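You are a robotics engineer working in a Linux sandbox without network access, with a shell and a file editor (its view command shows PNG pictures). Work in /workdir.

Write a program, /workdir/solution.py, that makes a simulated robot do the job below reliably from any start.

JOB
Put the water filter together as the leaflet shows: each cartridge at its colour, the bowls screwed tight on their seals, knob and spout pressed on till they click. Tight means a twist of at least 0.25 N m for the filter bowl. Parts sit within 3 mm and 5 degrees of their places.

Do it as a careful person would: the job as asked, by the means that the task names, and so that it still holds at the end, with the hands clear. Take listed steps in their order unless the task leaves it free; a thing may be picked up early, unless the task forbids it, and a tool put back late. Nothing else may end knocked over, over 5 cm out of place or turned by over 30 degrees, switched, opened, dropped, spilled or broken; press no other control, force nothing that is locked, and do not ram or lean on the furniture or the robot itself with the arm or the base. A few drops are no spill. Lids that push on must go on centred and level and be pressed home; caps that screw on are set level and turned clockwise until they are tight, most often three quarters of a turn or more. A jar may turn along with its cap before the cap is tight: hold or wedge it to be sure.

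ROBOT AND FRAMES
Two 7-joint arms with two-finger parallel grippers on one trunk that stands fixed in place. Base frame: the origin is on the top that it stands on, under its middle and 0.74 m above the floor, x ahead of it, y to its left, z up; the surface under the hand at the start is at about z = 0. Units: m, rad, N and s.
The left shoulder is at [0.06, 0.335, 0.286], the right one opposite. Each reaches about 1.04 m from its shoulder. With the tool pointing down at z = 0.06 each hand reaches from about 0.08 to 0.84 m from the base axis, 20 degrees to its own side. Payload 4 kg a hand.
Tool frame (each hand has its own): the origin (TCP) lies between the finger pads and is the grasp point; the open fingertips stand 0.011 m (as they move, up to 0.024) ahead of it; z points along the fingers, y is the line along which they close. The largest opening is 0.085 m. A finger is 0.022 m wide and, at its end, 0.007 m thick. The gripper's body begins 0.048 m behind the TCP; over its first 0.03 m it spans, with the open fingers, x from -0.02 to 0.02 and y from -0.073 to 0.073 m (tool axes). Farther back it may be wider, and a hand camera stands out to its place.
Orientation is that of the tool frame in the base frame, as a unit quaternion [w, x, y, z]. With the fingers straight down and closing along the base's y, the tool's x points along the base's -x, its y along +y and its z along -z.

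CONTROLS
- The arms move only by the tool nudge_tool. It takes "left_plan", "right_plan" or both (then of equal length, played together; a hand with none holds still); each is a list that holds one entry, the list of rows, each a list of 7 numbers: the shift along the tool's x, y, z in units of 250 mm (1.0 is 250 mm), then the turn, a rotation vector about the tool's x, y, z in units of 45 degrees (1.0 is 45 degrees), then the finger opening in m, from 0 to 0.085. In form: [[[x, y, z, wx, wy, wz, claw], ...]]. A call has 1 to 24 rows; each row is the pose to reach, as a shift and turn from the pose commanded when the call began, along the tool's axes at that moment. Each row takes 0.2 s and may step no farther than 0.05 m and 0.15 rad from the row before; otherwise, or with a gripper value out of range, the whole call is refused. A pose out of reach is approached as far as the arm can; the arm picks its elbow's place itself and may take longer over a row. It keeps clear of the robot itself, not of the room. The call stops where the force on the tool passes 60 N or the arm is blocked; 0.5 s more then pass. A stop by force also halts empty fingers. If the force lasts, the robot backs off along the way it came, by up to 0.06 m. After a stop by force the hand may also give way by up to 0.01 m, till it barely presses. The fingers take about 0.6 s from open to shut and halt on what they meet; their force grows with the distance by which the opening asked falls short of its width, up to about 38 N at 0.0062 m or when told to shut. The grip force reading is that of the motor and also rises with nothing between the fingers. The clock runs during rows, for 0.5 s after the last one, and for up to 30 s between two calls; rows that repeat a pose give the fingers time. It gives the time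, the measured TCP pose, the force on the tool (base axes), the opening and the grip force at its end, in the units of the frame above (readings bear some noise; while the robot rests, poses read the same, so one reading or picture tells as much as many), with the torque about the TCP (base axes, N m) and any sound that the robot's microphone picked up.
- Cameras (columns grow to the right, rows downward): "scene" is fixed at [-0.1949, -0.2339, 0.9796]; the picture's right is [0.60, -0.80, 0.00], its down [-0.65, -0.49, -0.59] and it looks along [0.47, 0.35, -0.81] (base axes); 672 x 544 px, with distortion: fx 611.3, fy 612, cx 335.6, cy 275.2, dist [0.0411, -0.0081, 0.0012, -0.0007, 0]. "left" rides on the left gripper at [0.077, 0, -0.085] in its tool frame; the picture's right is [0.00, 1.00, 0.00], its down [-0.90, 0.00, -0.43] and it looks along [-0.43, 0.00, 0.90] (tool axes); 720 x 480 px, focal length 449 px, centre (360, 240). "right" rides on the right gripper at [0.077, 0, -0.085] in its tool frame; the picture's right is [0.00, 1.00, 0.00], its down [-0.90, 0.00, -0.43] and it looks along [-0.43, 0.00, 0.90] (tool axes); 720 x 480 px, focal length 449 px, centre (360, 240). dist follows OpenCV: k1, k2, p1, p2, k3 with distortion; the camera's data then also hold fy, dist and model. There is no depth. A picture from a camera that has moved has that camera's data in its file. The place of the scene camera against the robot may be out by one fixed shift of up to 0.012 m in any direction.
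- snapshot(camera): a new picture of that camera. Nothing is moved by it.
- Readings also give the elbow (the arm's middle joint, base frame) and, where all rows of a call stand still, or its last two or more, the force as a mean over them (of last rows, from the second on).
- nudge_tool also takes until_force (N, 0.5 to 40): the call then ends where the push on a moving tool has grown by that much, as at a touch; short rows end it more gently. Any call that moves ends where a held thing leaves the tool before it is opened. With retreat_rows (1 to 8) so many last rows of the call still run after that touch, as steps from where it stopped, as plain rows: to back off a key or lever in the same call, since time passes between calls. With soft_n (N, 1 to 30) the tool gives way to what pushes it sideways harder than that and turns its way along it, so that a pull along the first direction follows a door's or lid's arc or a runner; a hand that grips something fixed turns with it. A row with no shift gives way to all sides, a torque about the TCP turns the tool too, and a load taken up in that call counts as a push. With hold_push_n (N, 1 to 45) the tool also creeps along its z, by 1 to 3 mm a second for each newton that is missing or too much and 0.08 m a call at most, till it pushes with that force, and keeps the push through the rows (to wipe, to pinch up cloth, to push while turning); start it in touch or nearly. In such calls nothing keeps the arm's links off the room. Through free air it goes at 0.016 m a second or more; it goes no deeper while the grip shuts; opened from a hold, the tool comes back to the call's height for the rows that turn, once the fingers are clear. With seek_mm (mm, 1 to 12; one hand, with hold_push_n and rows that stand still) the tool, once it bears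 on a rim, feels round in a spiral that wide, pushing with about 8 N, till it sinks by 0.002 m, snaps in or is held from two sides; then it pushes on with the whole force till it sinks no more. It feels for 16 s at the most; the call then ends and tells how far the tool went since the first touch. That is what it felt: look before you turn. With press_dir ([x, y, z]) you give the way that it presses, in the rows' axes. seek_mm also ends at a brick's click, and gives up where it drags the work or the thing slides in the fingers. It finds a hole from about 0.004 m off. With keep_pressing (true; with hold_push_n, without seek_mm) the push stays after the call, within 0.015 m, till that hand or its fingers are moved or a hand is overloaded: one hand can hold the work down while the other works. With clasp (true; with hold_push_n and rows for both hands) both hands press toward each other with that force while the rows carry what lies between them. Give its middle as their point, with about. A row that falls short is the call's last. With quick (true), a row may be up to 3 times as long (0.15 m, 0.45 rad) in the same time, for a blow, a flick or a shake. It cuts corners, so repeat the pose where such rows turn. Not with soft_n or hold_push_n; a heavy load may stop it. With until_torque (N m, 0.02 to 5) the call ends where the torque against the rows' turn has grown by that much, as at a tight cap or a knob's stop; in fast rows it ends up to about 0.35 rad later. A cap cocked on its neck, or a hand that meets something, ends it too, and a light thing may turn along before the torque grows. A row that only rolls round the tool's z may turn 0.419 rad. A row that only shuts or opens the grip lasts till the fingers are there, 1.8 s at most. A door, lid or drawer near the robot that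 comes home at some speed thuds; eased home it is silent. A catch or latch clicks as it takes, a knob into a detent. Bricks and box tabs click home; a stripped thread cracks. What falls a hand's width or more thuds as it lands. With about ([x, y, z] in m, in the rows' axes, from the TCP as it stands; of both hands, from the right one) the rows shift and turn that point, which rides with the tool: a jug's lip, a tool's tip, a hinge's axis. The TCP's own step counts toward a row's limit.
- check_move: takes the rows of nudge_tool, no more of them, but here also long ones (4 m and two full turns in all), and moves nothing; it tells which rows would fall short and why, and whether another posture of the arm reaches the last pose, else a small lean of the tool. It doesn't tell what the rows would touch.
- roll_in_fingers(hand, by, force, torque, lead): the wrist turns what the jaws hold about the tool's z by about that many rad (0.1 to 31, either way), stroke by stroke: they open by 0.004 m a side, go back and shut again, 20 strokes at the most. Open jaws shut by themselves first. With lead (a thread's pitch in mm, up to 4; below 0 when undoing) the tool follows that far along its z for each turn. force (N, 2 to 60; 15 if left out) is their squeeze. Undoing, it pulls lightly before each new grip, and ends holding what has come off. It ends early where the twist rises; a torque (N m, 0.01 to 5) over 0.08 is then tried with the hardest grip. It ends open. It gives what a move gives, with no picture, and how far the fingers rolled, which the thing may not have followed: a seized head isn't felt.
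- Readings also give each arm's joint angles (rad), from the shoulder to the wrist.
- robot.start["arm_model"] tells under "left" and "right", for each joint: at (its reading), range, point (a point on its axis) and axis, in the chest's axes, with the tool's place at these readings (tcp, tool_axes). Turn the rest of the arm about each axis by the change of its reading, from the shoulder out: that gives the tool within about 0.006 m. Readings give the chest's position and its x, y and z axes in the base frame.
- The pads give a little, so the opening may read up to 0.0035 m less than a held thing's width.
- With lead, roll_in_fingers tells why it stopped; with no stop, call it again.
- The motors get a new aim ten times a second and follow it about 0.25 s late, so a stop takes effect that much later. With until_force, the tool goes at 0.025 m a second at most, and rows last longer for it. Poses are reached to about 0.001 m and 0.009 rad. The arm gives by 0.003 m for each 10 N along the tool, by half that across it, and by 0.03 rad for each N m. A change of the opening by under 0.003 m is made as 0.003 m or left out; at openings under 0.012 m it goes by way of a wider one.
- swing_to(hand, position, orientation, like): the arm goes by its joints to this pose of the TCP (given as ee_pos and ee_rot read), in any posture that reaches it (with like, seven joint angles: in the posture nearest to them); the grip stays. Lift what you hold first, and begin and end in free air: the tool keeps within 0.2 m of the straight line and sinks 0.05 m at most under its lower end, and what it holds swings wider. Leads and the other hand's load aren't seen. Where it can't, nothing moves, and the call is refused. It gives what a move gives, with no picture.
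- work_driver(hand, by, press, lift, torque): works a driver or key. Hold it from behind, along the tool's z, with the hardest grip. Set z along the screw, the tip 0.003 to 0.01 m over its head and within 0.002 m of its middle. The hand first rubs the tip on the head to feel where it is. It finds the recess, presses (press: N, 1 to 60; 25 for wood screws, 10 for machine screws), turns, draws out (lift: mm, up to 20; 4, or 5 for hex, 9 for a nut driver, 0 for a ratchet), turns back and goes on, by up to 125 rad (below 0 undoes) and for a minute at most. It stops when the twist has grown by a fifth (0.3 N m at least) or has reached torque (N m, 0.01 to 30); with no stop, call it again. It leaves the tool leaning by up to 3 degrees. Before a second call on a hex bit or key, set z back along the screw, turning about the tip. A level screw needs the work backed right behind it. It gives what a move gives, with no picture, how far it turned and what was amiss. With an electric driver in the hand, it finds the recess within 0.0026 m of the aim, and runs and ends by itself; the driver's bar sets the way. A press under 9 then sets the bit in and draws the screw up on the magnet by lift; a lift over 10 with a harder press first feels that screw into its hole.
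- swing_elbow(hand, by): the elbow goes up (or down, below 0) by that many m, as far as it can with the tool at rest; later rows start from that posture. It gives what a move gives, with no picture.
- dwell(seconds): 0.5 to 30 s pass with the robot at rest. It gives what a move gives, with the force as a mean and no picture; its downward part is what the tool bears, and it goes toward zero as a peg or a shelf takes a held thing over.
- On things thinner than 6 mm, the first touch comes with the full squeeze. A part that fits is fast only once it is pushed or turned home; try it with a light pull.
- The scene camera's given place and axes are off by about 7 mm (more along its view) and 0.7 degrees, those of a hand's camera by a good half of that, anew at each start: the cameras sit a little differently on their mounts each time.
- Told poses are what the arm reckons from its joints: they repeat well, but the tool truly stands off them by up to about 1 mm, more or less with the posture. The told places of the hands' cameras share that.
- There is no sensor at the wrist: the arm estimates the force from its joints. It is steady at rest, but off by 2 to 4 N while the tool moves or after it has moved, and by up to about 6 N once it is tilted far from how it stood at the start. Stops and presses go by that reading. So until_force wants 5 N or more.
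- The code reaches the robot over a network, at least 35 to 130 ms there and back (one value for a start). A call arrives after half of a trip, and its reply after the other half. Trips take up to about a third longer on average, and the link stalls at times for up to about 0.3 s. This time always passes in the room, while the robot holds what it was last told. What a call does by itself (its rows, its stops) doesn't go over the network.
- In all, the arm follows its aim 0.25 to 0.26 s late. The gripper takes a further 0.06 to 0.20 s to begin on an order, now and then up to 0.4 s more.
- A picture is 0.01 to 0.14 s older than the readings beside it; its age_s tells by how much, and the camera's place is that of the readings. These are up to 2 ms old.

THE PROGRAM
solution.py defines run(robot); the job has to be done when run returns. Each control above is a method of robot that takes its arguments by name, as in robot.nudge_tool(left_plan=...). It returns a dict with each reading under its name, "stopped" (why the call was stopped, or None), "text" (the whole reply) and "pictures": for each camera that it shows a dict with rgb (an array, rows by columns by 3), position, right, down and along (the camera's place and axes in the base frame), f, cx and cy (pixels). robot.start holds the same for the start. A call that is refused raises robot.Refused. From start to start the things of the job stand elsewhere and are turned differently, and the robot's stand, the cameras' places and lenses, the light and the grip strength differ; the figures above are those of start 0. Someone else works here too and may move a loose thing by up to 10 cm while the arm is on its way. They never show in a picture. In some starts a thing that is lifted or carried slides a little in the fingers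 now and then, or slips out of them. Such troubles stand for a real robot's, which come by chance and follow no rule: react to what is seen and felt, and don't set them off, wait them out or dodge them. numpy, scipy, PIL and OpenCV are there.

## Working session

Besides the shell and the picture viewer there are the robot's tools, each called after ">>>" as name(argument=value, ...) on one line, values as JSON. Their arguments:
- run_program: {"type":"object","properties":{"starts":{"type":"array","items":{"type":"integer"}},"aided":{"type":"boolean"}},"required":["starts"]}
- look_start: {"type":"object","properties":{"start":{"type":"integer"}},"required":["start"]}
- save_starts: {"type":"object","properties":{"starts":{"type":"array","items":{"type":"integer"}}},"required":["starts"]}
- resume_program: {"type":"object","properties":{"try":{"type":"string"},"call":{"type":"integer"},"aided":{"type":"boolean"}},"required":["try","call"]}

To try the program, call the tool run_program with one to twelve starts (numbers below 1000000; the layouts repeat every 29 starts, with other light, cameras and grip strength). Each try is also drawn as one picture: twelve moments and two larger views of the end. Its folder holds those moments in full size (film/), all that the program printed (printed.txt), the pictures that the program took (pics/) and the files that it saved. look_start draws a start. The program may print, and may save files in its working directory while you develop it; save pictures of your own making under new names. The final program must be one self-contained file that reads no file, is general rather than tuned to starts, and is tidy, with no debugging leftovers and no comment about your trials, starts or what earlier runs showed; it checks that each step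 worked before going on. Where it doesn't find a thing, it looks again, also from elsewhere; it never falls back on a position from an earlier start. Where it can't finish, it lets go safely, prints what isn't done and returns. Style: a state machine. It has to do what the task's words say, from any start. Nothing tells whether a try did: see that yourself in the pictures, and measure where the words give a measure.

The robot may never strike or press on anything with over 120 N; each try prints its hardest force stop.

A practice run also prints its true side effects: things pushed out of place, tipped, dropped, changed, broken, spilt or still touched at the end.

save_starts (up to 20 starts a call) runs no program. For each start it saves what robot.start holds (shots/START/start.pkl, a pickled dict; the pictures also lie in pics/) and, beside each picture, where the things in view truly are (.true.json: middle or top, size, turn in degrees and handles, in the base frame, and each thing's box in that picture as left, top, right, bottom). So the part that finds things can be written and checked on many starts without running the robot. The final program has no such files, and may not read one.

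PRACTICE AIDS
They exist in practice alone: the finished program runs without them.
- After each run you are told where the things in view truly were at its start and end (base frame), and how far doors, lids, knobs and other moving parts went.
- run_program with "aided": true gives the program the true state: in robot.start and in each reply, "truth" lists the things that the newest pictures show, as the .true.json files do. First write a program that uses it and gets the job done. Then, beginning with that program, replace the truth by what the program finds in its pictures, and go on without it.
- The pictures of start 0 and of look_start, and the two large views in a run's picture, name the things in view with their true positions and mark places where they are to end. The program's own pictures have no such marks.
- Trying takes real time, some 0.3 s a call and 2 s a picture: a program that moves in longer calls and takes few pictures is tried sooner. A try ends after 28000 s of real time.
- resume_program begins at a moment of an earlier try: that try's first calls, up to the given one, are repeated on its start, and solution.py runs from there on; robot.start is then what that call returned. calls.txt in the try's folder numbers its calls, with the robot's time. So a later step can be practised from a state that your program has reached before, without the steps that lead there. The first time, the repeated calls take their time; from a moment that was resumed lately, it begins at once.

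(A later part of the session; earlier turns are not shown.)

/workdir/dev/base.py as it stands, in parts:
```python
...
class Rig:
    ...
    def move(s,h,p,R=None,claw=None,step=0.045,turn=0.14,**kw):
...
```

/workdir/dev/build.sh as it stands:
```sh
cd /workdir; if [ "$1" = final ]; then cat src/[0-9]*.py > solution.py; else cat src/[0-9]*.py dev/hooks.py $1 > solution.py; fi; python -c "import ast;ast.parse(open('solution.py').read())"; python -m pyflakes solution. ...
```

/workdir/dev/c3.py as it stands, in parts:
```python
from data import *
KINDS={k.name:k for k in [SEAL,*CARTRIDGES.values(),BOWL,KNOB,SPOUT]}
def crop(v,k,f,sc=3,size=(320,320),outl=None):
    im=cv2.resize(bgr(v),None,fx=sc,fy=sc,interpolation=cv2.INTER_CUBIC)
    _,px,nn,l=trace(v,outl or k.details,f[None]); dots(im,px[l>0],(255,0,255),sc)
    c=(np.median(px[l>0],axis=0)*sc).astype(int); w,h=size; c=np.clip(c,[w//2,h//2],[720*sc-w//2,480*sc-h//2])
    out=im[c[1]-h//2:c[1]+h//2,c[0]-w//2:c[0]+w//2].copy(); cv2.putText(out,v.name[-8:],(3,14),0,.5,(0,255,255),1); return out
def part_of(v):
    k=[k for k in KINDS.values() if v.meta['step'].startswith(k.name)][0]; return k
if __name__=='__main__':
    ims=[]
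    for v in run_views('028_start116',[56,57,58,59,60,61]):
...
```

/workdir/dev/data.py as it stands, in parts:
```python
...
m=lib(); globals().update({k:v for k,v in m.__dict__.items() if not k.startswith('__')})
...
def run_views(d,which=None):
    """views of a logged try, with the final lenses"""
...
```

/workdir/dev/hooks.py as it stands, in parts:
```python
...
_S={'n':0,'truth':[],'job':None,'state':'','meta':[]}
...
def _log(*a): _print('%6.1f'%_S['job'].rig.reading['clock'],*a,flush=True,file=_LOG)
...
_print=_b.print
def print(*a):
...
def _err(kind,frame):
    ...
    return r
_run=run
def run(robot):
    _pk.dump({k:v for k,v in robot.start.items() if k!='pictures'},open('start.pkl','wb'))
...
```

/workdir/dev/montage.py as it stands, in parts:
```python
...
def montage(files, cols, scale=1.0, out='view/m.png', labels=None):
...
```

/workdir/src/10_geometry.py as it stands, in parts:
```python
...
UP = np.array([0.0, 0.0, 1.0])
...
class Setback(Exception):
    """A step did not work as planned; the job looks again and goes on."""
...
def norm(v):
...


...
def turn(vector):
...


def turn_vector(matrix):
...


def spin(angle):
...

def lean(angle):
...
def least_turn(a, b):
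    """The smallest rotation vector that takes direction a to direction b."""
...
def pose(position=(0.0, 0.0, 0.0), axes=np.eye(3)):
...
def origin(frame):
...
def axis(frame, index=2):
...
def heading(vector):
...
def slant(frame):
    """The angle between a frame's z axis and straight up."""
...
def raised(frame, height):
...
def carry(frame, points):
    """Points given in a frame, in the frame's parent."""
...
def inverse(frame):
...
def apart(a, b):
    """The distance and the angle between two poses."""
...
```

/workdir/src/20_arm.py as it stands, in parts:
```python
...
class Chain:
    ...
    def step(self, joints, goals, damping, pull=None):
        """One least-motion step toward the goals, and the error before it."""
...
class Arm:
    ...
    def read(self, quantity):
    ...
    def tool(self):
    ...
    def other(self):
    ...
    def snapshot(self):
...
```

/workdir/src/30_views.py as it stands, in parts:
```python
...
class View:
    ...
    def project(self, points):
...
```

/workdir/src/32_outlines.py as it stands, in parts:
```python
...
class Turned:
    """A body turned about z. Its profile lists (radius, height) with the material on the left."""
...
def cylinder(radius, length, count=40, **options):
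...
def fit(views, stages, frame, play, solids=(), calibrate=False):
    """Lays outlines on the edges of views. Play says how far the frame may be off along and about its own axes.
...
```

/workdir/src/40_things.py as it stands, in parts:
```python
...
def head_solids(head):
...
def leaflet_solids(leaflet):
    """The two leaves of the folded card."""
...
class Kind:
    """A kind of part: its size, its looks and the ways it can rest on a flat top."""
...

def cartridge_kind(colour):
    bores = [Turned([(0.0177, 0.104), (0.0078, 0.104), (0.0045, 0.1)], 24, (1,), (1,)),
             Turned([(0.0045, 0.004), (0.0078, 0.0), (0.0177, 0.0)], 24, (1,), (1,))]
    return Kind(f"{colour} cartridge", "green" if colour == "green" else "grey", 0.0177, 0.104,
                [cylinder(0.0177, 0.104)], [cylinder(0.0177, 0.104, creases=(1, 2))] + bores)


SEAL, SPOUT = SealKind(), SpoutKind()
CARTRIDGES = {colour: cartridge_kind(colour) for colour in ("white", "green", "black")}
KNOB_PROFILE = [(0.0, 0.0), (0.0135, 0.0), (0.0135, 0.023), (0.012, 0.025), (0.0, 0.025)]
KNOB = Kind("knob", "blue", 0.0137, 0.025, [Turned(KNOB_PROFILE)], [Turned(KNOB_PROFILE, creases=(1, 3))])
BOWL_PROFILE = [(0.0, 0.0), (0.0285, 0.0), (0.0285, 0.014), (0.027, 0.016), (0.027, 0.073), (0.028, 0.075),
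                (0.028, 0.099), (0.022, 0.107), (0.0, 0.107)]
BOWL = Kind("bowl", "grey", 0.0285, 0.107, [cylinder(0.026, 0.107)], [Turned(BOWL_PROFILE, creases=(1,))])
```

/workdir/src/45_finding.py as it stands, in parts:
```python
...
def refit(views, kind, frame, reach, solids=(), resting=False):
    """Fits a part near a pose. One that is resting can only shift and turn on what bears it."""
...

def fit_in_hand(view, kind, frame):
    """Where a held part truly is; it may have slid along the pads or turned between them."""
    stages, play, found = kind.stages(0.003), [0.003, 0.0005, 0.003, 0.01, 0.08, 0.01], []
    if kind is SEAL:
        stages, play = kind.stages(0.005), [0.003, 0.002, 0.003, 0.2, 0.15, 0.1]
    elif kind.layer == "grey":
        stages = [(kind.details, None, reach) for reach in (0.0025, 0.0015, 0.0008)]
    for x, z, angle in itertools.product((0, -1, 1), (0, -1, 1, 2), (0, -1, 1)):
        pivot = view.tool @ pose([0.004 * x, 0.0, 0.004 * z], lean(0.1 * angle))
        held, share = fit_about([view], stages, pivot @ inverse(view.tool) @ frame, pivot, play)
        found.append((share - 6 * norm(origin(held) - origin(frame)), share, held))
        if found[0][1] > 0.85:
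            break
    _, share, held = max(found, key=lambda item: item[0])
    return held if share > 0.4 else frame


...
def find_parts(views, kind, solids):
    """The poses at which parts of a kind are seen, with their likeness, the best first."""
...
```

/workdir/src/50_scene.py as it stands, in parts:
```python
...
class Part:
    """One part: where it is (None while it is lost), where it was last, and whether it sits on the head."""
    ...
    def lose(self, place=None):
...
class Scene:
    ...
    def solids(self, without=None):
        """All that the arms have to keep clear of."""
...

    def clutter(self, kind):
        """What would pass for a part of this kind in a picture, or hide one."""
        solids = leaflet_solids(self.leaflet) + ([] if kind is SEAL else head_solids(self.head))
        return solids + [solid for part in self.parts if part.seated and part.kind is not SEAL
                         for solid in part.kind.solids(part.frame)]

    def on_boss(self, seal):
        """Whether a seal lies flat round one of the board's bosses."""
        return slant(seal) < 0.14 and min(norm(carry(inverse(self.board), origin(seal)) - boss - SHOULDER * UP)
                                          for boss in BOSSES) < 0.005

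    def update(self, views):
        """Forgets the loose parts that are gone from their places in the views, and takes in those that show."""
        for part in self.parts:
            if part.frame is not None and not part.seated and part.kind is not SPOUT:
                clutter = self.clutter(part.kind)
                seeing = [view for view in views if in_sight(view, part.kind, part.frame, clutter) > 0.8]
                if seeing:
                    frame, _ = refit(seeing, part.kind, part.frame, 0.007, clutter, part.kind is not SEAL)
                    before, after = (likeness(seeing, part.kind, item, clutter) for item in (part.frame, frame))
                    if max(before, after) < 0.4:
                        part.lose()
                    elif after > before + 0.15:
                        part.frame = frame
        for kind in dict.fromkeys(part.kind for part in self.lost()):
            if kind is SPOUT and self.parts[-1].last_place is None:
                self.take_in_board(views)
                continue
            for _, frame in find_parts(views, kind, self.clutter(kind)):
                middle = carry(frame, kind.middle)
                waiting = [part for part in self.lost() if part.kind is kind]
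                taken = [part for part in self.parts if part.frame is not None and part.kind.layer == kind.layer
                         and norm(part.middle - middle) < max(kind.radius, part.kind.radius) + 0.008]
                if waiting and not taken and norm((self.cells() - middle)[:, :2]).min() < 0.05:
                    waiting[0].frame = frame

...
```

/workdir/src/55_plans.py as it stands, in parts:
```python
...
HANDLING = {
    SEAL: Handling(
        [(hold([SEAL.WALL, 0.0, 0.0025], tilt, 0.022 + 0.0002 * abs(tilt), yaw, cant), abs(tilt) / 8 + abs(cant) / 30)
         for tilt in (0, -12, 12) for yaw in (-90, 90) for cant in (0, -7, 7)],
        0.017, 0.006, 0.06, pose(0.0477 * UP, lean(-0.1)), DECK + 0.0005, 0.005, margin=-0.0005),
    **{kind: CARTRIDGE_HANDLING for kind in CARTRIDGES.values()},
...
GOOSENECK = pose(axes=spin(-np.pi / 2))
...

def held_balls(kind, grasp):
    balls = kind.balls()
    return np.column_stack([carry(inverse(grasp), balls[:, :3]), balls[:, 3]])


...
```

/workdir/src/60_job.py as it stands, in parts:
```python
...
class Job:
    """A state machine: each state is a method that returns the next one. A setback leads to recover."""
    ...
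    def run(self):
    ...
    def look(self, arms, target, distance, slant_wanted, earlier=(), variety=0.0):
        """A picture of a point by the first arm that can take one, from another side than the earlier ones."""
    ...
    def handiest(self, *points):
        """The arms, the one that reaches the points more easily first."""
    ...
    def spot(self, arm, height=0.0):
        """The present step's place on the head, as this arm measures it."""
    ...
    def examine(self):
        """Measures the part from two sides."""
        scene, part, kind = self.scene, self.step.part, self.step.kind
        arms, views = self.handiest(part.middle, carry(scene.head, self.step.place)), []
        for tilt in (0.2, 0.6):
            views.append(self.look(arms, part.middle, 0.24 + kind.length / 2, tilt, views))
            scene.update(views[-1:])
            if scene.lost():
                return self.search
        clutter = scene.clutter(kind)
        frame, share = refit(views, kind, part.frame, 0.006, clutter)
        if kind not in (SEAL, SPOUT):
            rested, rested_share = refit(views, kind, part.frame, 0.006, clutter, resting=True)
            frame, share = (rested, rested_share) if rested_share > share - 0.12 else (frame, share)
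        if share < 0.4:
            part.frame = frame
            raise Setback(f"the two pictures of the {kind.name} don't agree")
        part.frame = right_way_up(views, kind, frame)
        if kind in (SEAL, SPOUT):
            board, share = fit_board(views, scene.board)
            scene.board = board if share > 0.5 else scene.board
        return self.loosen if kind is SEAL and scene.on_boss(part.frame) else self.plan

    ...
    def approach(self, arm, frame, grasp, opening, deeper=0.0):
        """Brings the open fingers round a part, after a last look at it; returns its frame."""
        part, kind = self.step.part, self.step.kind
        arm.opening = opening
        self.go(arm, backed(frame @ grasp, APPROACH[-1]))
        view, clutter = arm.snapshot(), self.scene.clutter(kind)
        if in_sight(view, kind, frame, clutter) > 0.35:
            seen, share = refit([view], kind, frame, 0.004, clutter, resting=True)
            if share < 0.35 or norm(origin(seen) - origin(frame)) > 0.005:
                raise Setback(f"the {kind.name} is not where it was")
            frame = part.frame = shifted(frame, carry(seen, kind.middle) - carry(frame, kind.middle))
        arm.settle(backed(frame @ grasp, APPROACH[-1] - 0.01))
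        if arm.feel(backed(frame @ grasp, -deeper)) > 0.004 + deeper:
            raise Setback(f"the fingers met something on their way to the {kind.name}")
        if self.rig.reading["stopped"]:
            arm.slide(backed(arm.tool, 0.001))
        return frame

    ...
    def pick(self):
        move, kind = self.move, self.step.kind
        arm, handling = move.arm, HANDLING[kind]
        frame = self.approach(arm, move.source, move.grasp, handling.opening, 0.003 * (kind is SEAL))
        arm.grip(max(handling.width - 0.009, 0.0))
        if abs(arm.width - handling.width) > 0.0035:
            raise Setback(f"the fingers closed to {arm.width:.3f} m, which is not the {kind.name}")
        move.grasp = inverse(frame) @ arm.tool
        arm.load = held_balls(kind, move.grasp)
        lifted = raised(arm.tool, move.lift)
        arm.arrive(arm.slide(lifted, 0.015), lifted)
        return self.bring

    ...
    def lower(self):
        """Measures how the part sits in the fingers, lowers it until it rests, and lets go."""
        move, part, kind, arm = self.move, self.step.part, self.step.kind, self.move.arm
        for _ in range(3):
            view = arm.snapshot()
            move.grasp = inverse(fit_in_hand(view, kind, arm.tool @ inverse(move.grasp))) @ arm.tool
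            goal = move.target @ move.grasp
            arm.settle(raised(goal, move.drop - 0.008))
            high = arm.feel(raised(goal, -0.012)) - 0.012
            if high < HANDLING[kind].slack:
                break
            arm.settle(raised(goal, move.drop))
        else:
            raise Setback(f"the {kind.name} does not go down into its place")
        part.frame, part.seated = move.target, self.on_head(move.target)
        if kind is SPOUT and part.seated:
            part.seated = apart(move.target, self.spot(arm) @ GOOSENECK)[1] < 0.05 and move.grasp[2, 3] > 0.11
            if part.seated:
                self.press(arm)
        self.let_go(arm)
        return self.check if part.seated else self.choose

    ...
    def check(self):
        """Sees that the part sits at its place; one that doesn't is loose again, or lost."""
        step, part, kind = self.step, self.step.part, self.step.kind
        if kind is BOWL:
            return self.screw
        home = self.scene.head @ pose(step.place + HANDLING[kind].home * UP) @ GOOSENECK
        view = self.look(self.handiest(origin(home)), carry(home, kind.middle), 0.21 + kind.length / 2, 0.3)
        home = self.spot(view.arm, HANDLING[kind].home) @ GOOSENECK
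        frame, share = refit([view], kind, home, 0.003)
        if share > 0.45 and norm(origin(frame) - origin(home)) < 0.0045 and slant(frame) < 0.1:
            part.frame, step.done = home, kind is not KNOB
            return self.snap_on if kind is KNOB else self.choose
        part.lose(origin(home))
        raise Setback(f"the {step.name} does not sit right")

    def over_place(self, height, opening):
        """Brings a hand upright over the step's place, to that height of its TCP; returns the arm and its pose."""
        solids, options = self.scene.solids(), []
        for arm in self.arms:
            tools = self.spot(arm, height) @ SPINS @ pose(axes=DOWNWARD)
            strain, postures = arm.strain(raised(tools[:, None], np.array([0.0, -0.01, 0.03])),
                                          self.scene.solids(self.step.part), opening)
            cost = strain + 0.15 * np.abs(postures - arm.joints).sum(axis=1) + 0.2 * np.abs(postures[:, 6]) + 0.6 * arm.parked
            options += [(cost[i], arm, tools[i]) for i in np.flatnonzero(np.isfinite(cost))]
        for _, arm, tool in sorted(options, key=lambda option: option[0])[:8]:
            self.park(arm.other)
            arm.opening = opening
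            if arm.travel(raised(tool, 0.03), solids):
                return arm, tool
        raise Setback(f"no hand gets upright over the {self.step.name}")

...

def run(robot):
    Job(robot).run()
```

```bash
cd /workdir/dev && cut -c1-150 ../runs/029_start117/log.txt | grep -v swing| head -75; cat > c4.py <<'E'
from c3 import *
ims=[]
for v in run_views(sys.argv[1],[int(a) for a in sys.argv[2:]]):
    k=part_of(v); st=v.meta['state']
    if st=='lower': f=v.tool@inverse(v.meta['grasp'])
    else: f=min([f for n,f,s in v.meta['parts'] if n==k.name and f is not None],key=lambda f:norm(v.project(carry(f,k.middle)[None])[0]-[360,200]))
    if st not in('lower','check'): f,q=refit([v],k,f,.004,resting=True); print(v.index,st,round(q,2))
    sc=int(np.clip(round(norm(carry(f,k.middle)-origin(v.camera))/(k.length+2*k.radius)*1.5),1,5))
    ims.append(crop(v,k,f,sc,(480,480)))
montage(ims,3,1,'/workdir/view/m.png')
E
python c4.py 029_start116 19 21 22 23 24 18
```

```text
   0.0 survey  #0
  21.2 take_stock  #3
  54.0    left head [393.2, 139.7, -0.0] -89.85 lens [-0.7, 1.3, -2.9] [0.0, -1.8, -2.6]
  54.0    right head [394.4, 139.7, 0.0] -89.95 lens [3.7, 0.6, -2.7] [-4.0, -4.9, -3.7]
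  54.0    lost []
  54.0 search  #7
  54.0    lost []
  54.0 look_closer  #7
  80.8    left head [393.2, 139.7, -0.0] -89.85 lens [-0.7, 1.3, -2.9] [0.0, -1.8, -2.6]
  80.8    right head [395.0, 140.0, 0.6] -89.88 lens [4.1, 2.6, -2.5] [2.6, -4.6, -4.8]
  80.8 look_closer  #11
 120.2    left head [393.5, 139.5, -0.7] -89.99 lens [-0.1, 0.9, -2.4] [0.2, -3.6, -0.5]
 120.2    right head [395.0, 140.0, 0.6] -89.88 lens [4.1, 2.6, -2.5] [2.6, -4.6, -4.8]
 120.2 examine [white cartridge at the white neck] #15
 125.0    refit 2 share 0.90 moved 1.9 err [-1.3, -0.7, 1.4] tilt 1/0
 125.0    refit 2 share 0.67 moved 1.6 err [-1.5, -0.8, 0.0] tilt 0/0
 125.0    err [-1.3, -0.7, 1.4] tilt 1/0
 125.0 plan  #17
 125.0    left hold [0.0, 0.0, 90.0] tilt -0 on head cpu 0.4
 125.0 pick  #17
 127.7    refit 1 share 0.85 moved 0.8 err [-0.7, 0.1, 1.4] tilt 1/0
 133.5    feel short 1.0 z 91.4
 135.9    width 0.036 39.9
 135.9 bring  #18
 137.6 lower  #18
 137.6    hand: expected err [-0.5, -1.9, 1.6] tilt 0/1 fitted err [-1.0, -0.9, 0.0] tilt 1/1
 142.7    feel short 12.3 z 125.2
 145.1 check  #19
 146.4    refit 1 share 0.84 moved 3.6 err [0.9, -0.7, 2.7] tilt 0/0
 146.4 examine [green cartridge at the green neck] #20
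 151.5    refit 2 share 0.87 moved 2.6 err [-0.6, -0.4, -1.7] tilt 0/0
 151.5    refit 2 share 0.75 moved 2.1 err [-0.8, 0.1, 0.0] tilt 0/0
 151.5    err [-0.6, -0.4, -1.7] tilt 0/0
 151.5 plan  #22
 151.5    left hold [0.0, 0.0, 90.0] tilt -0 on head cpu 0.4
 151.5 pick  #22
 155.1    refit 1 share 0.71 moved 1.3 err [-1.9, -0.5, -1.7] tilt 0/0
 159.3    feel short 1.6 z 89.1
 161.9    width 0.036 41.4
 161.9 bring  #23
 164.9 lower  #23
 164.9    hand: expected err [-0.9, 1.4, -2.0] tilt 0/1 fitted err [-0.6, -1.3, -0.2] tilt 1/1
 170.9    feel short 12.6 z 122.9
 173.1 check  #24
 174.4    refit 1 share 0.85 moved 2.6 err [-1.3, -0.9, 1.8] tilt 1/0
 174.4 examine [black cartridge at the black neck] #25
 181.3    refit 2 share 0.82 moved 2.5 err [-0.6, -0.2, -1.5] tilt 0/0
 181.3    refit 2 share 0.78 moved 2.5 err [-0.4, -0.1, 0.0] tilt 0/0
 181.3    err [-0.4, -0.1, 0.0] tilt 0/0
 181.3 plan  #27
 181.3    left hold [0.0, 0.0, 88.0] tilt 15 on head cpu 0.6
 181.3 pick  #27
 193.4    refit 1 share 0.78 moved 0.5 err [-1.0, -0.2, 0.0] tilt 0/0
 199.4    feel short 0.8 z 87.5
 202.2    width 0.0344 37.0
 202.2 bring  #28
 206.4 lower  #28
 206.4    hand: expected err [-1.0, -0.1, -0.3] tilt 0/0 fitted err [-1.7, 0.4, 3.7] tilt 2/0
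 211.7    feel short 16.9 z 121.7
 214.8 check  #29
 217.6    refit 1 share 0.00 moved 0.0 err [-1.4, -0.5, -0.7] tilt 0/0
 217.6 >> Setback in check: the black cartridge at the black neck does not sit right.
 217.6 recover  #30
 218.6 search  #30
 745.1    lost []
 745.1 examine [black cartridge at the black neck] #113
 761.3    refit 2 share 0.00 moved 0.0 err [-37.4, 44.0, -34.0] tilt 0/0
 761.3    refit 2 share 0.00 moved 0.0 err [-37.4, 44.0, -34.0] tilt 0/0
 761.3 >> Setback in examine: the two pictures of the black cartridge don't agree.
 761.3 recover  #115
 762.3 examine [black cartridge at the black neck] #115
 768.4    refit 2 share 0.00 moved 0.0 err [-37.4, 44.0, -34.0] tilt 0/0
 768.4    refit 2 share 0.00 moved 0.0 err [-37.4, 44.0, -34.0] tilt 0/0
 768.4 >> Setback in examine: the two pictures of the black cartridge don't agree.
 768.4 recover  #117
21 examine 0.93
22 pick 0.8
```

View /workdir/view/m.png

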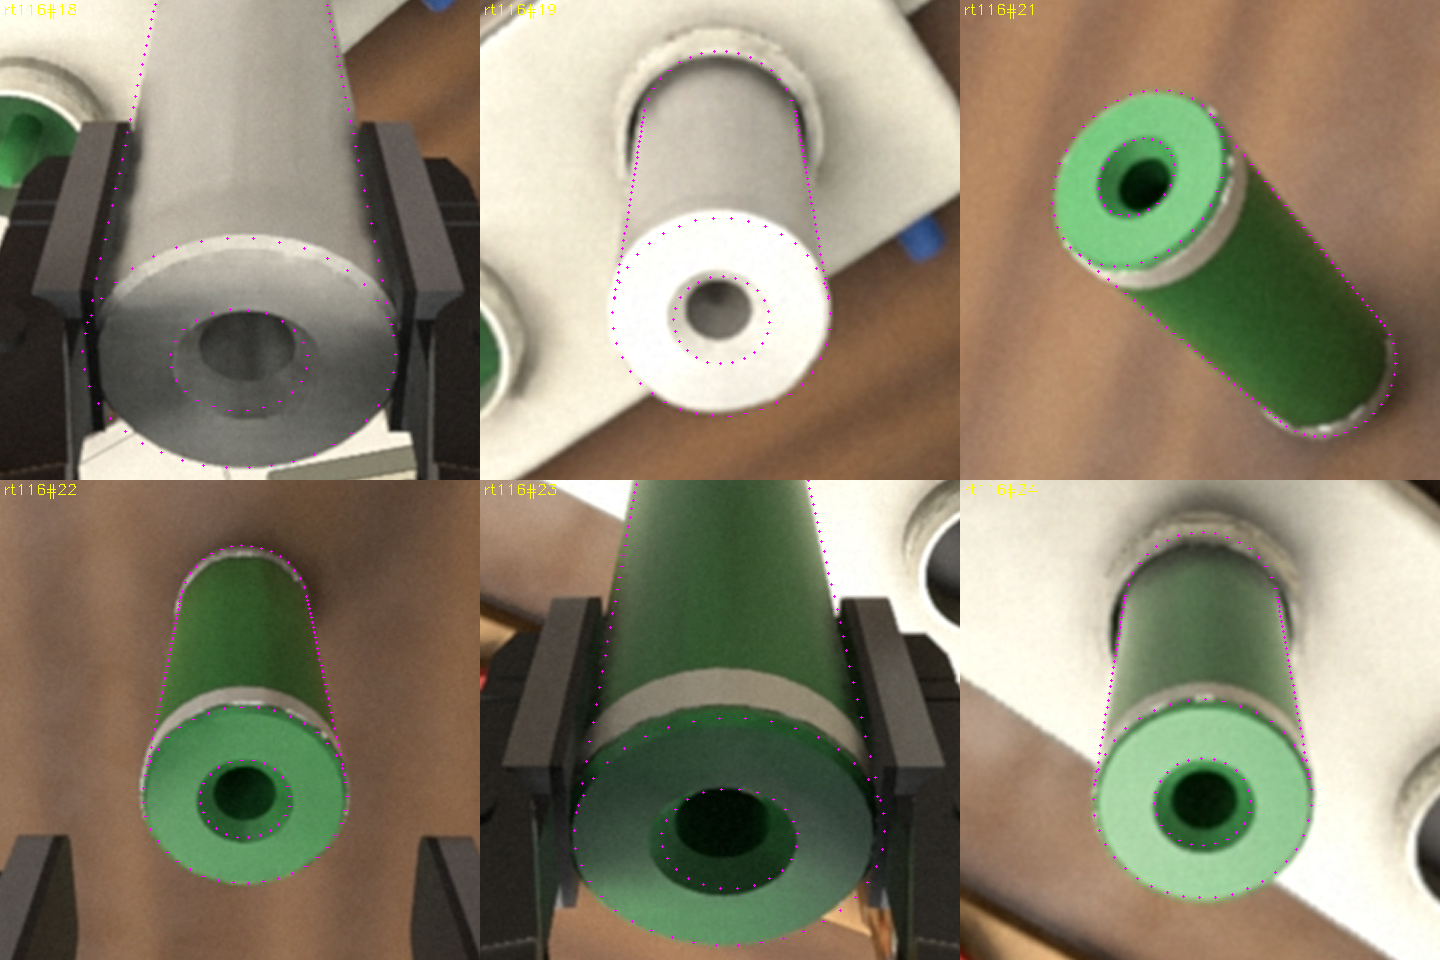

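```bash
cd /workdir && python - <<'E'
p='src/40_things.py'; s=open(p).read()
a=s.index('def cartridge_kind'); b=s.index('SEAL, SPOUT =')
s=s[:a]+'''def cartridge_kind(colour):
    """A cartridge is the same at both ends: a collar, and a bore with a bevel."""
    end = np.array([(0.0055, 0.02), (0.0055, 0.003), (0.0085, 0.0), (0.017, 0.0), (0.017, 0.002), (0.018, 0.002),
                    (0.018, 0.007), (0.017, 0.007)])
    profile = np.vstack([end, end[::-1] * [1, -1] + [0.0, 0.104]])
    details = [Turned(profile, only=(5, 6, 9, 10)), Turned(profile, 24, (1, 2, 13, 14), (1, 2, 13, 14)),
               Turned([(0.017, 0.01), (0.017, 0.094)]), Turned([(0.0, 0.0), (0.017, 0.0), (0.017, 0.104), (0.0, 0.104)], only=(1, 2))]
    return Kind(f"{colour} cartridge", "green" if colour == "green" else "grey", 0.0175, 0.104,
                [cylinder(0.0172, 0.104)], details)


'''+s[b:]
open(p,'w').write(s)
E
cd dev; cat > c5.py <<'E'
from c3 import *
def tr(v,k,f):
    c=carry(f,k.middle); t=min([t for t in v.truth if k.name in t['name']],key=lambda t:norm(c-t['centre'])); return ((c-t['centre'])*1000).round(1),round(np.degrees(slant(f))),t['tilt']
ims=[]
for d in ('029_start116','029_start117','028_start116'):
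  prev=None
  for v in run_views(d,lambda x:x['step'] and 'cartr' in x['step'] and x['state'] in('examine','pick','lower','check')):
    k=part_of(v); st=v.meta['state']
    if v.index>64: break
    if st=='lower':
        f0=v.tool@inverse(v.meta['grasp']); f=fit_in_hand(v,k,f0); print(v.name,k.name[:5],st,tr(v,k,f0),tr(v,k,f)); ims.append(crop(v,k,f,2,(400,400)))
    else:
        f0=[f for n,f,s in v.meta['parts'] if n==k.name][0]
        if f0 is None: continue
        if st=='check':
            f,q=fit([v],[(k.details,None,r) for r in (.003,.002,.001)],f0,[.002,.002,0,.02,.02,0]); print(v.name,k.name[:5],st,round(q,2),tr(v,k,f))
        elif st=='pick': f,q=refit([v],k,f0,.004,resting=True); print(v.name,k.name[:5],st,round(q,2),tr(v,k,f))
        elif prev is not None and prev.index==v.index-1:
            f,q=refit([prev,v],k,f0,.006); g,q2=refit([prev,v],k,f0,.006,resting=True); print(v.name,k.name[:5],st,round(q,2),tr(v,k,f),round(q2,2),tr(v,k,g))
        if st=='examine': prev=v
montage(ims,3,1,'/workdir/view/m.png')
E
python c5.py
```

```text
029_start116#16 white examine 0.55 (array([0.2, 0.9, 0.6]), 0, 0) 0.51 (array([ 0.2,  0.7, -0. ]), 0, 0)
029_start116#17 white pick 0.23 (array([ 0.3,  0.8, -0. ]), 0, 0)
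029_start116#18 white lower (array([-0.4, -0.3, -0.5]), 0, 0) (array([ 0.1, -0. , -0.3]), 1, 0)
029_start116#19 white check 0.58 (array([ 0.2,  0.6, -0.1]), 0, 0)
029_start116#21 green examine 0.65 (array([-1.8,  1.3,  0.9]), 2, 0) 0.62 (array([-1. ,  0.3,  0. ]), 0, 0)
029_start116#22 green pick 0.64 (array([-0.8,  0. ,  0. ]), 0, 0)
029_start116#23 green lower (array([ 0.1, -0.1, -0.2]), 0, 0) (array([0.4, 0.8, 2.1]), 2, 0)
029_start116#24 green check 0.71 (array([-0.6,  0.3, -0.1]), 1, 0)
029_start117#16 white examine 0.59 (array([-1.6, -0.6,  0.2]), 0, 0) 0.56 (array([-1.6, -0.7,  0. ]), 0, 0)
029_start117#17 white pick 0.62 (array([-1.1,  0. ,  1.4]), 1, 0)
029_start117#18 white lower (array([-0.5, -1.9,  1.6]), 0, 1) (array([-0.7, -0.9,  0.5]), 1, 1)
029_start117#19 white check 0.62 (array([-1.4, -0.5, -0.7]), 0, 0)
029_start117#21 green examine 0.73 (array([-0.8, -0.5, -0.9]), 0, 0) 0.61 (array([-0.5, -0.6,  0. ]), 0, 0)
029_start117#22 green pick 0.69 (array([-1.6, -0.2, -1.7]), 0, 0)
029_start117#23 green lower (array([-0.9,  1.4, -2. ]), 0, 1) (array([-0.3, -2. ,  1.3]), 1, 1)
029_start117#24 green check 0.66 (array([-1.7,  0.2, -0.7]), 0, 0)
029_start117#26 black examine 0.71 (array([-0.9,  0.3, -0.3]), 1, 0) 0.74 (array([-0.5,  0.1,  0. ]), 0, 0)
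029_start117#27 black pick 0.67 (array([-0.6, -0.4,  0. ]), 0, 0)
029_start117#28 black lower (array([-1. , -0.1, -0.3]), 0, 0) (array([-1.7,  0.7,  1.6]), 0, 0)
029_start117#29 black check 0.65 (array([-1.5, -1.1, -0.7]), 1, 0)
028_start116#57 white examine 0.53 (array([-0.2,  0.2,  2.3]), 1, 0) 0.38 (array([-1.1,  1.2,  0. ]), 0, 0)
028_start116#58 white examine 0.56 (array([-0.1,  0.7,  1.9]), 1, 0) 0.47 (array([-0.9,  1.4,  0.3]), 1, 0)
028_start116#59 white examine 0.52 (array([-0.1,  1.1,  2.3]), 1, 0) 0.39 (array([-0.8,  1.4,  0.3]), 1, 0)
028_start116#60 white pick 0.27 (array([-1.5,  0.7,  0.3]), 1, 0)
028_start116#61 white lower (array([-1.4,  0.3,  5.3]), 0, 1) (array([-1.9,  0.9,  4.4]), 1, 1)
028_start116#62 white lower (array([-2.4,  2.6,  5.7]), 1, 3) (array([-1.7,  0.9,  3.8]), 3, 3)
028_start116#63 white lower (array([-1.8,  1.9,  5.3]), 0, 2) (array([-1.3,  1.4,  4.7]), 2, 2)
```

View /workdir/view/m.png

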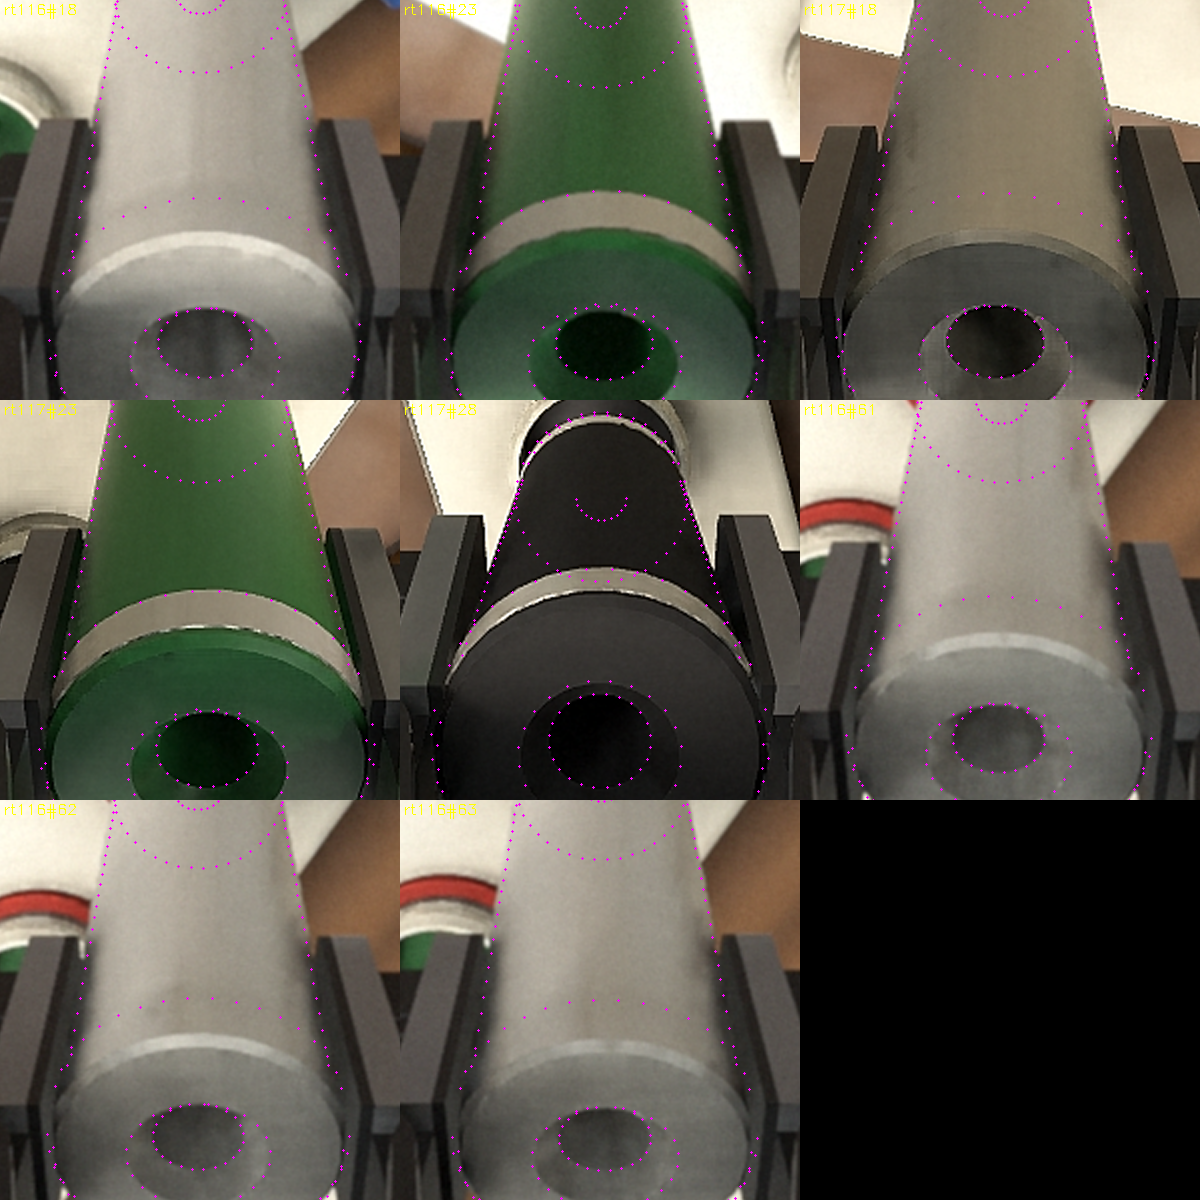

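```bash
cd /workdir && python - <<'E'
p='src/40_things.py'; s=open(p).read()
a=s.index('def cartridge_kind'); b=s.index('SEAL, SPOUT =')
s=s[:a]+'''def cartridge_kind(colour):
    """A cartridge is the same at both ends: a collar, and a bore with a bevel."""
    end = np.array([(0.0, 0.003), (0.0055, 0.003), (0.0085, 0.0), (0.017, 0.0), (0.018, 0.002)])
    profile = np.vstack([end, end[::-1] * [1, -1] + [0.0, 0.104]])
    outline = [Turned(profile, only=(3, 4, 5, 6)), Turned([(0.017, 0.008), (0.017, 0.096)])]
    bores = Turned(profile, 24, creases=(1, 2, 7, 8), only=(1, 2, 7, 8))
    return Kind(f"{colour} cartridge", "green" if colour == "green" else "grey", 0.018, 0.104, outline, outline + [bores])


'''+s[b:]
open(p,'w').write(s)
E
cd dev; python c5.py
```

```text
029_start116#16 white examine 0.74 (array([0.1, 0.7, 0.3]), 0, 0) 0.72 (array([ 0.3,  0.6, -0. ]), 0, 0)
029_start116#17 white pick 0.51 (array([ 0.2,  0.7, -0. ]), 0, 0)
029_start116#18 white lower (array([-0.4, -0.3, -0.5]), 0, 0) (array([ 0.2, -0.1, -0.5]), 1, 0)
029_start116#19 white check 0.72 (array([ 0.5,  0.6, -0.1]), 0, 0)
029_start116#21 green examine 0.79 (array([-2.1,  1.4,  0.3]), 2, 0) 0.71 (array([-1. ,  0.4,  0. ]), 0, 0)
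029_start116#22 green pick 0.81 (array([-0.8,  0.2,  0. ]), 0, 0)
029_start116#23 green lower (array([ 0.1, -0.1, -0.2]), 0, 0) (array([0.1, 0.8, 0.3]), 1, 0)
029_start116#24 green check 0.81 (array([-0.6,  0.2, -0.1]), 1, 0)
029_start117#16 white examine 0.7 (array([-1.8, -0.6,  0.2]), 0, 0) 0.7 (array([-1.8, -0.8,  0. ]), 0, 0)
029_start117#17 white pick 0.78 (array([-1.1, -0. ,  1.4]), 1, 0)
029_start117#18 white lower (array([-0.5, -1.9,  1.6]), 0, 1) (array([ 0.4, -0.2,  1.2]), 1, 1)
029_start117#19 white check 0.76 (array([-1.3, -0.5, -0.7]), 0, 0)
029_start117#21 green examine 0.82 (array([-1.3,  0.1, -0.9]), 1, 0) 0.66 (array([-0.5, -0.5,  0. ]), 0, 0)
029_start117#22 green pick 0.83 (array([-1.5, -0.2, -1.7]), 0, 0)
029_start117#23 green lower (array([-0.9,  1.4, -2. ]), 0, 1) (array([-1.1, -0.7, -0.7]), 1, 1)
029_start117#24 green check 0.81 (array([-1.7,  0.3, -0.7]), 0, 0)
029_start117#26 black examine 0.84 (array([-1. ,  0.6, -0.4]), 1, 0) 0.83 (array([-0.4,  0.1,  0. ]), 0, 0)
029_start117#27 black pick 0.89 (array([-0.6, -0.4,  0. ]), 0, 0)
029_start117#28 black lower (array([-1. , -0.1, -0.3]), 0, 0) (array([-1.9, -0.1, -0.1]), 0, 0)
029_start117#29 black check 0.84 (array([-1.7, -1.3, -0.7]), 1, 0)
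028_start116#57 white examine 0.65 (array([-0.2,  0.4,  2. ]), 1, 0) 0.5 (array([-0.9,  1.2,  0. ]), 0, 0)
028_start116#58 white examine 0.57 (array([0.1, 0.6, 2.1]), 1, 0) 0.59 (array([-0.7,  1.3,  0.3]), 1, 0)
028_start116#59 white examine 0.59 (array([-0.2,  1.5,  1.7]), 1, 0) 0.42 (array([-0.7,  1.2,  0.3]), 1, 0)
028_start116#60 white pick 0.23 (array([-0.9,  0.4,  0.3]), 1, 0)
028_start116#61 white lower (array([-1.4,  0.3,  5.3]), 0, 1) (array([-1.6,  0.1,  3.2]), 1, 1)
028_start116#62 white lower (array([-2.4,  2.6,  5.7]), 1, 3) (array([-1.5,  0.8,  3.5]), 3, 3)
028_start116#63 white lower (array([-1.8,  1.9,  5.3]), 0, 2) (array([-3.3,  4.4,  5.4]), 6, 2)
```

```bash
cd /workdir && python - <<'E'
p='src/60_job.py'; s=open(p).read()
a=s.index("        home = self.scene.head @ pose(step.place + HANDLING[kind].home * UP) @ GOOSENECK"); b=s.index('    def over_place')
s=s[:a]+'''        home, views = self.scene.head @ pose(step.place + HANDLING[kind].home * UP) @ GOOSENECK, []
        clutter = self.scene.clutter(part, on_head=True)
        for tilt in (0.3, 0.55):
            views.append(self.look(self.handiest(origin(home)), carry(home, kind.middle), 0.21 + kind.length / 2, tilt, views))
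            home = self.spot(views[-1].arm, HANDLING[kind].home) @ GOOSENECK
            if sits(views[-1], kind, home, clutter):
                part.frame, step.done = home, kind is not KNOB
                return self.snap_on if kind is KNOB else self.choose
        frame, share = max((refit(views, kind, raised(home, rise), 0.007, clutter) for rise in (0.0, 0.01, 0.02)),
                           key=lambda item: item[1])
        part.lose(origin(home))
        part.frame = frame if share > 0.5 else None
        raise Setback(f"the {step.name} does not sit right")

'''+s[b:]
s=s.replace('''        clutter = scene.clutter(kind)
        frame, share = refit(views, kind, part.frame, 0.006, clutter)
        if kind not in (SEAL, SPOUT):
            rested, rested_share = refit(views, kind, part.frame, 0.006, clutter, resting=True)
            frame, share = (rested, rested_share) if rested_share > share - 0.12 else (frame, share)
''','''        clutter = scene.clutter(part)
        frame, share = refit(views, kind, part.frame, 0.006, clutter)
        if kind is not SEAL and (flat := laid_flat(kind, frame)) is not None:
            rested, rested_share = refit(views, kind, flat, 0.004, clutter, resting=True)
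            frame, share = (rested, rested_share) if rested_share > share - 0.25 else (frame, share)
''')
s=s.replace("view, clutter = arm.snapshot(), self.scene.clutter(kind)","view, clutter = arm.snapshot(), self.scene.clutter(part)")
s=s.replace("if share < 0.35 or norm(origin(seen)","if share < 0.3 or norm(origin(seen)")
s=s.replace("        move.grasp = inverse(frame) @ arm.tool\n","        move.grasp = centred(inverse(frame) @ arm.tool, move.grasp)\n")
s=s.replace("""            move.grasp = inverse(fit_in_hand(view, kind, arm.tool @ inverse(move.grasp))) @ arm.tool
""","""            seen = inverse(fit_in_hand(view, kind, arm.tool @ inverse(move.grasp))) @ arm.tool
            move.grasp = seen if kind is SEAL else centred(seen, move.grasp)
""")
open(p,'w').write(s)

p='src/55_plans.py'; s=open(p).read()
s=s.replace('''def held_balls(''','''def centred(grasp, planned):
    """A measured hold, less what the closing fingers take out: they bring the part midway and square between them."""
    off = inverse(planned) @ grasp
    return planned @ pose(origin(off) * [1, 0, 1], lean(turn_vector(off[:3, :3])[1]))


def held_balls(''')
open(p,'w').write(s)

p='src/45_finding.py'; s=open(p).read()
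s=s.replace('''def fit_in_hand(''','''def laid_flat(kind, frame):
    """The nearest pose in which the part rests flat on the table, or None if it is far from any."""
    tilt = slant(frame)
    level = np.round(tilt / (np.pi / 2)) * np.pi / 2
    height = kind.radius if level == np.pi / 2 else kind.length / 2
    middle = carry(frame, kind.middle)
    if kind is SPOUT or abs(tilt - level) > 0.1 or abs(middle[2] - height) > 0.005:
        return None
    upright = axis(spin(heading(axis(frame))) @ lean(level))
    return pose([*middle[:2], height], turn(least_turn(axis(frame), upright)) @ frame[:3, :3]) @ pose(-kind.middle)


def sits(view, kind, home, solids):
    """Whether a view shows the part at its place on the head."""
    if kind is SEAL:
        frame, share = refit([view], kind, home, 0.003, solids)
    else:
        stages = [(kind.details, None, reach) for reach in (0.003, 0.002, 0.001)]
        frame, share = fit([view], stages, home, [0.002, 0.002, 0.0003, 0.02, 0.02, 0.1 * (kind is SPOUT)], solids)
    distance, angle = apart(frame, home)
    return share > 0.5 and distance < 0.0045 and (angle if kind is SPOUT else slant(frame)) < 0.1


def fit_in_hand(''')
open(p,'w').write(s)

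p='src/50_scene.py'; s=open(p).read()
a=s.index('    def clutter('); b=s.index('    def on_boss')
s=s[:a]+'''    def clutter(self, part, on_head=False):
        """What could hide a part in a picture, or pass for it."""
        on_head = on_head or part.kind is SEAL or part.frame is not None and self.over_head(part.middle)
        others = [other for other in self.parts if other is not part and other.frame is not None
                  and other.kind is not SEAL and (other.seated or part.frame is not None)]
        return (leaflet_solids(self.leaflet) + ([] if on_head else head_solids(self.head))
                + [solid for other in others for solid in other.kind.solids(other.frame)])

    def over_head(self, point):
        return head_solids(self.head)[0].distance(point * [1, 1, 0]) < 0.005

'''+s[b:]
s=s.replace("clutter = self.clutter(part.kind)","clutter = self.clutter(part)")
s=s.replace("find_parts(views, kind, self.clutter(kind))","find_parts(views, kind, self.clutter(Part(kind)))")
open(p,'w').write(s)
p='dev/hooks.py'; s=open(p).read()
s=s.replace("_run=run\n","""_sits=sits
def sits(view,kind,home,solids):
    global fit
    f0=fit
    def g(*a,**k):
        r=f0(*a,**k); _log('   sits share %.2f moved %.1f %.1f'%(r[1],1000*apart(r[0],a[2])[0],np.degrees(apart(r[0],a[2])[1])),'home',_err(kind,home)); return r
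    fit=g
    try: return _sits(view,kind,home,solids)
    finally: fit=f0
_run=run
""")
s=s.replace("def run(robot):\n","def run(robot):\n    import os; _print(os.getcwd(),file=_LOG)\n")
open(p,'w').write(s)
E
cat > dev/o_mix.py <<'E'
import os as _os,re as _re
_n=int((_re.findall(r'start(\d+)',_os.getcwd()) or [0])[0])
ONLY=[lambda q:q.kind is not SEAL,lambda q:q.kind in(KNOB,SPOUT),lambda q:q.kind is SPOUT,lambda q:q.kind is BOWL][_n%4]
MOST_TRIES=3
_search=Job.search
def search(self):
    _S['searches']=_S.get('searches',0)+1
    return self.finish if _S['searches']>4 else _search(self)
Job.search=search
Scene.cells=(lambda f:lambda self:f(self))(Scene.cells)
E
sh dev/build.sh dev/o_mix.py
```

```text
(no output)
```

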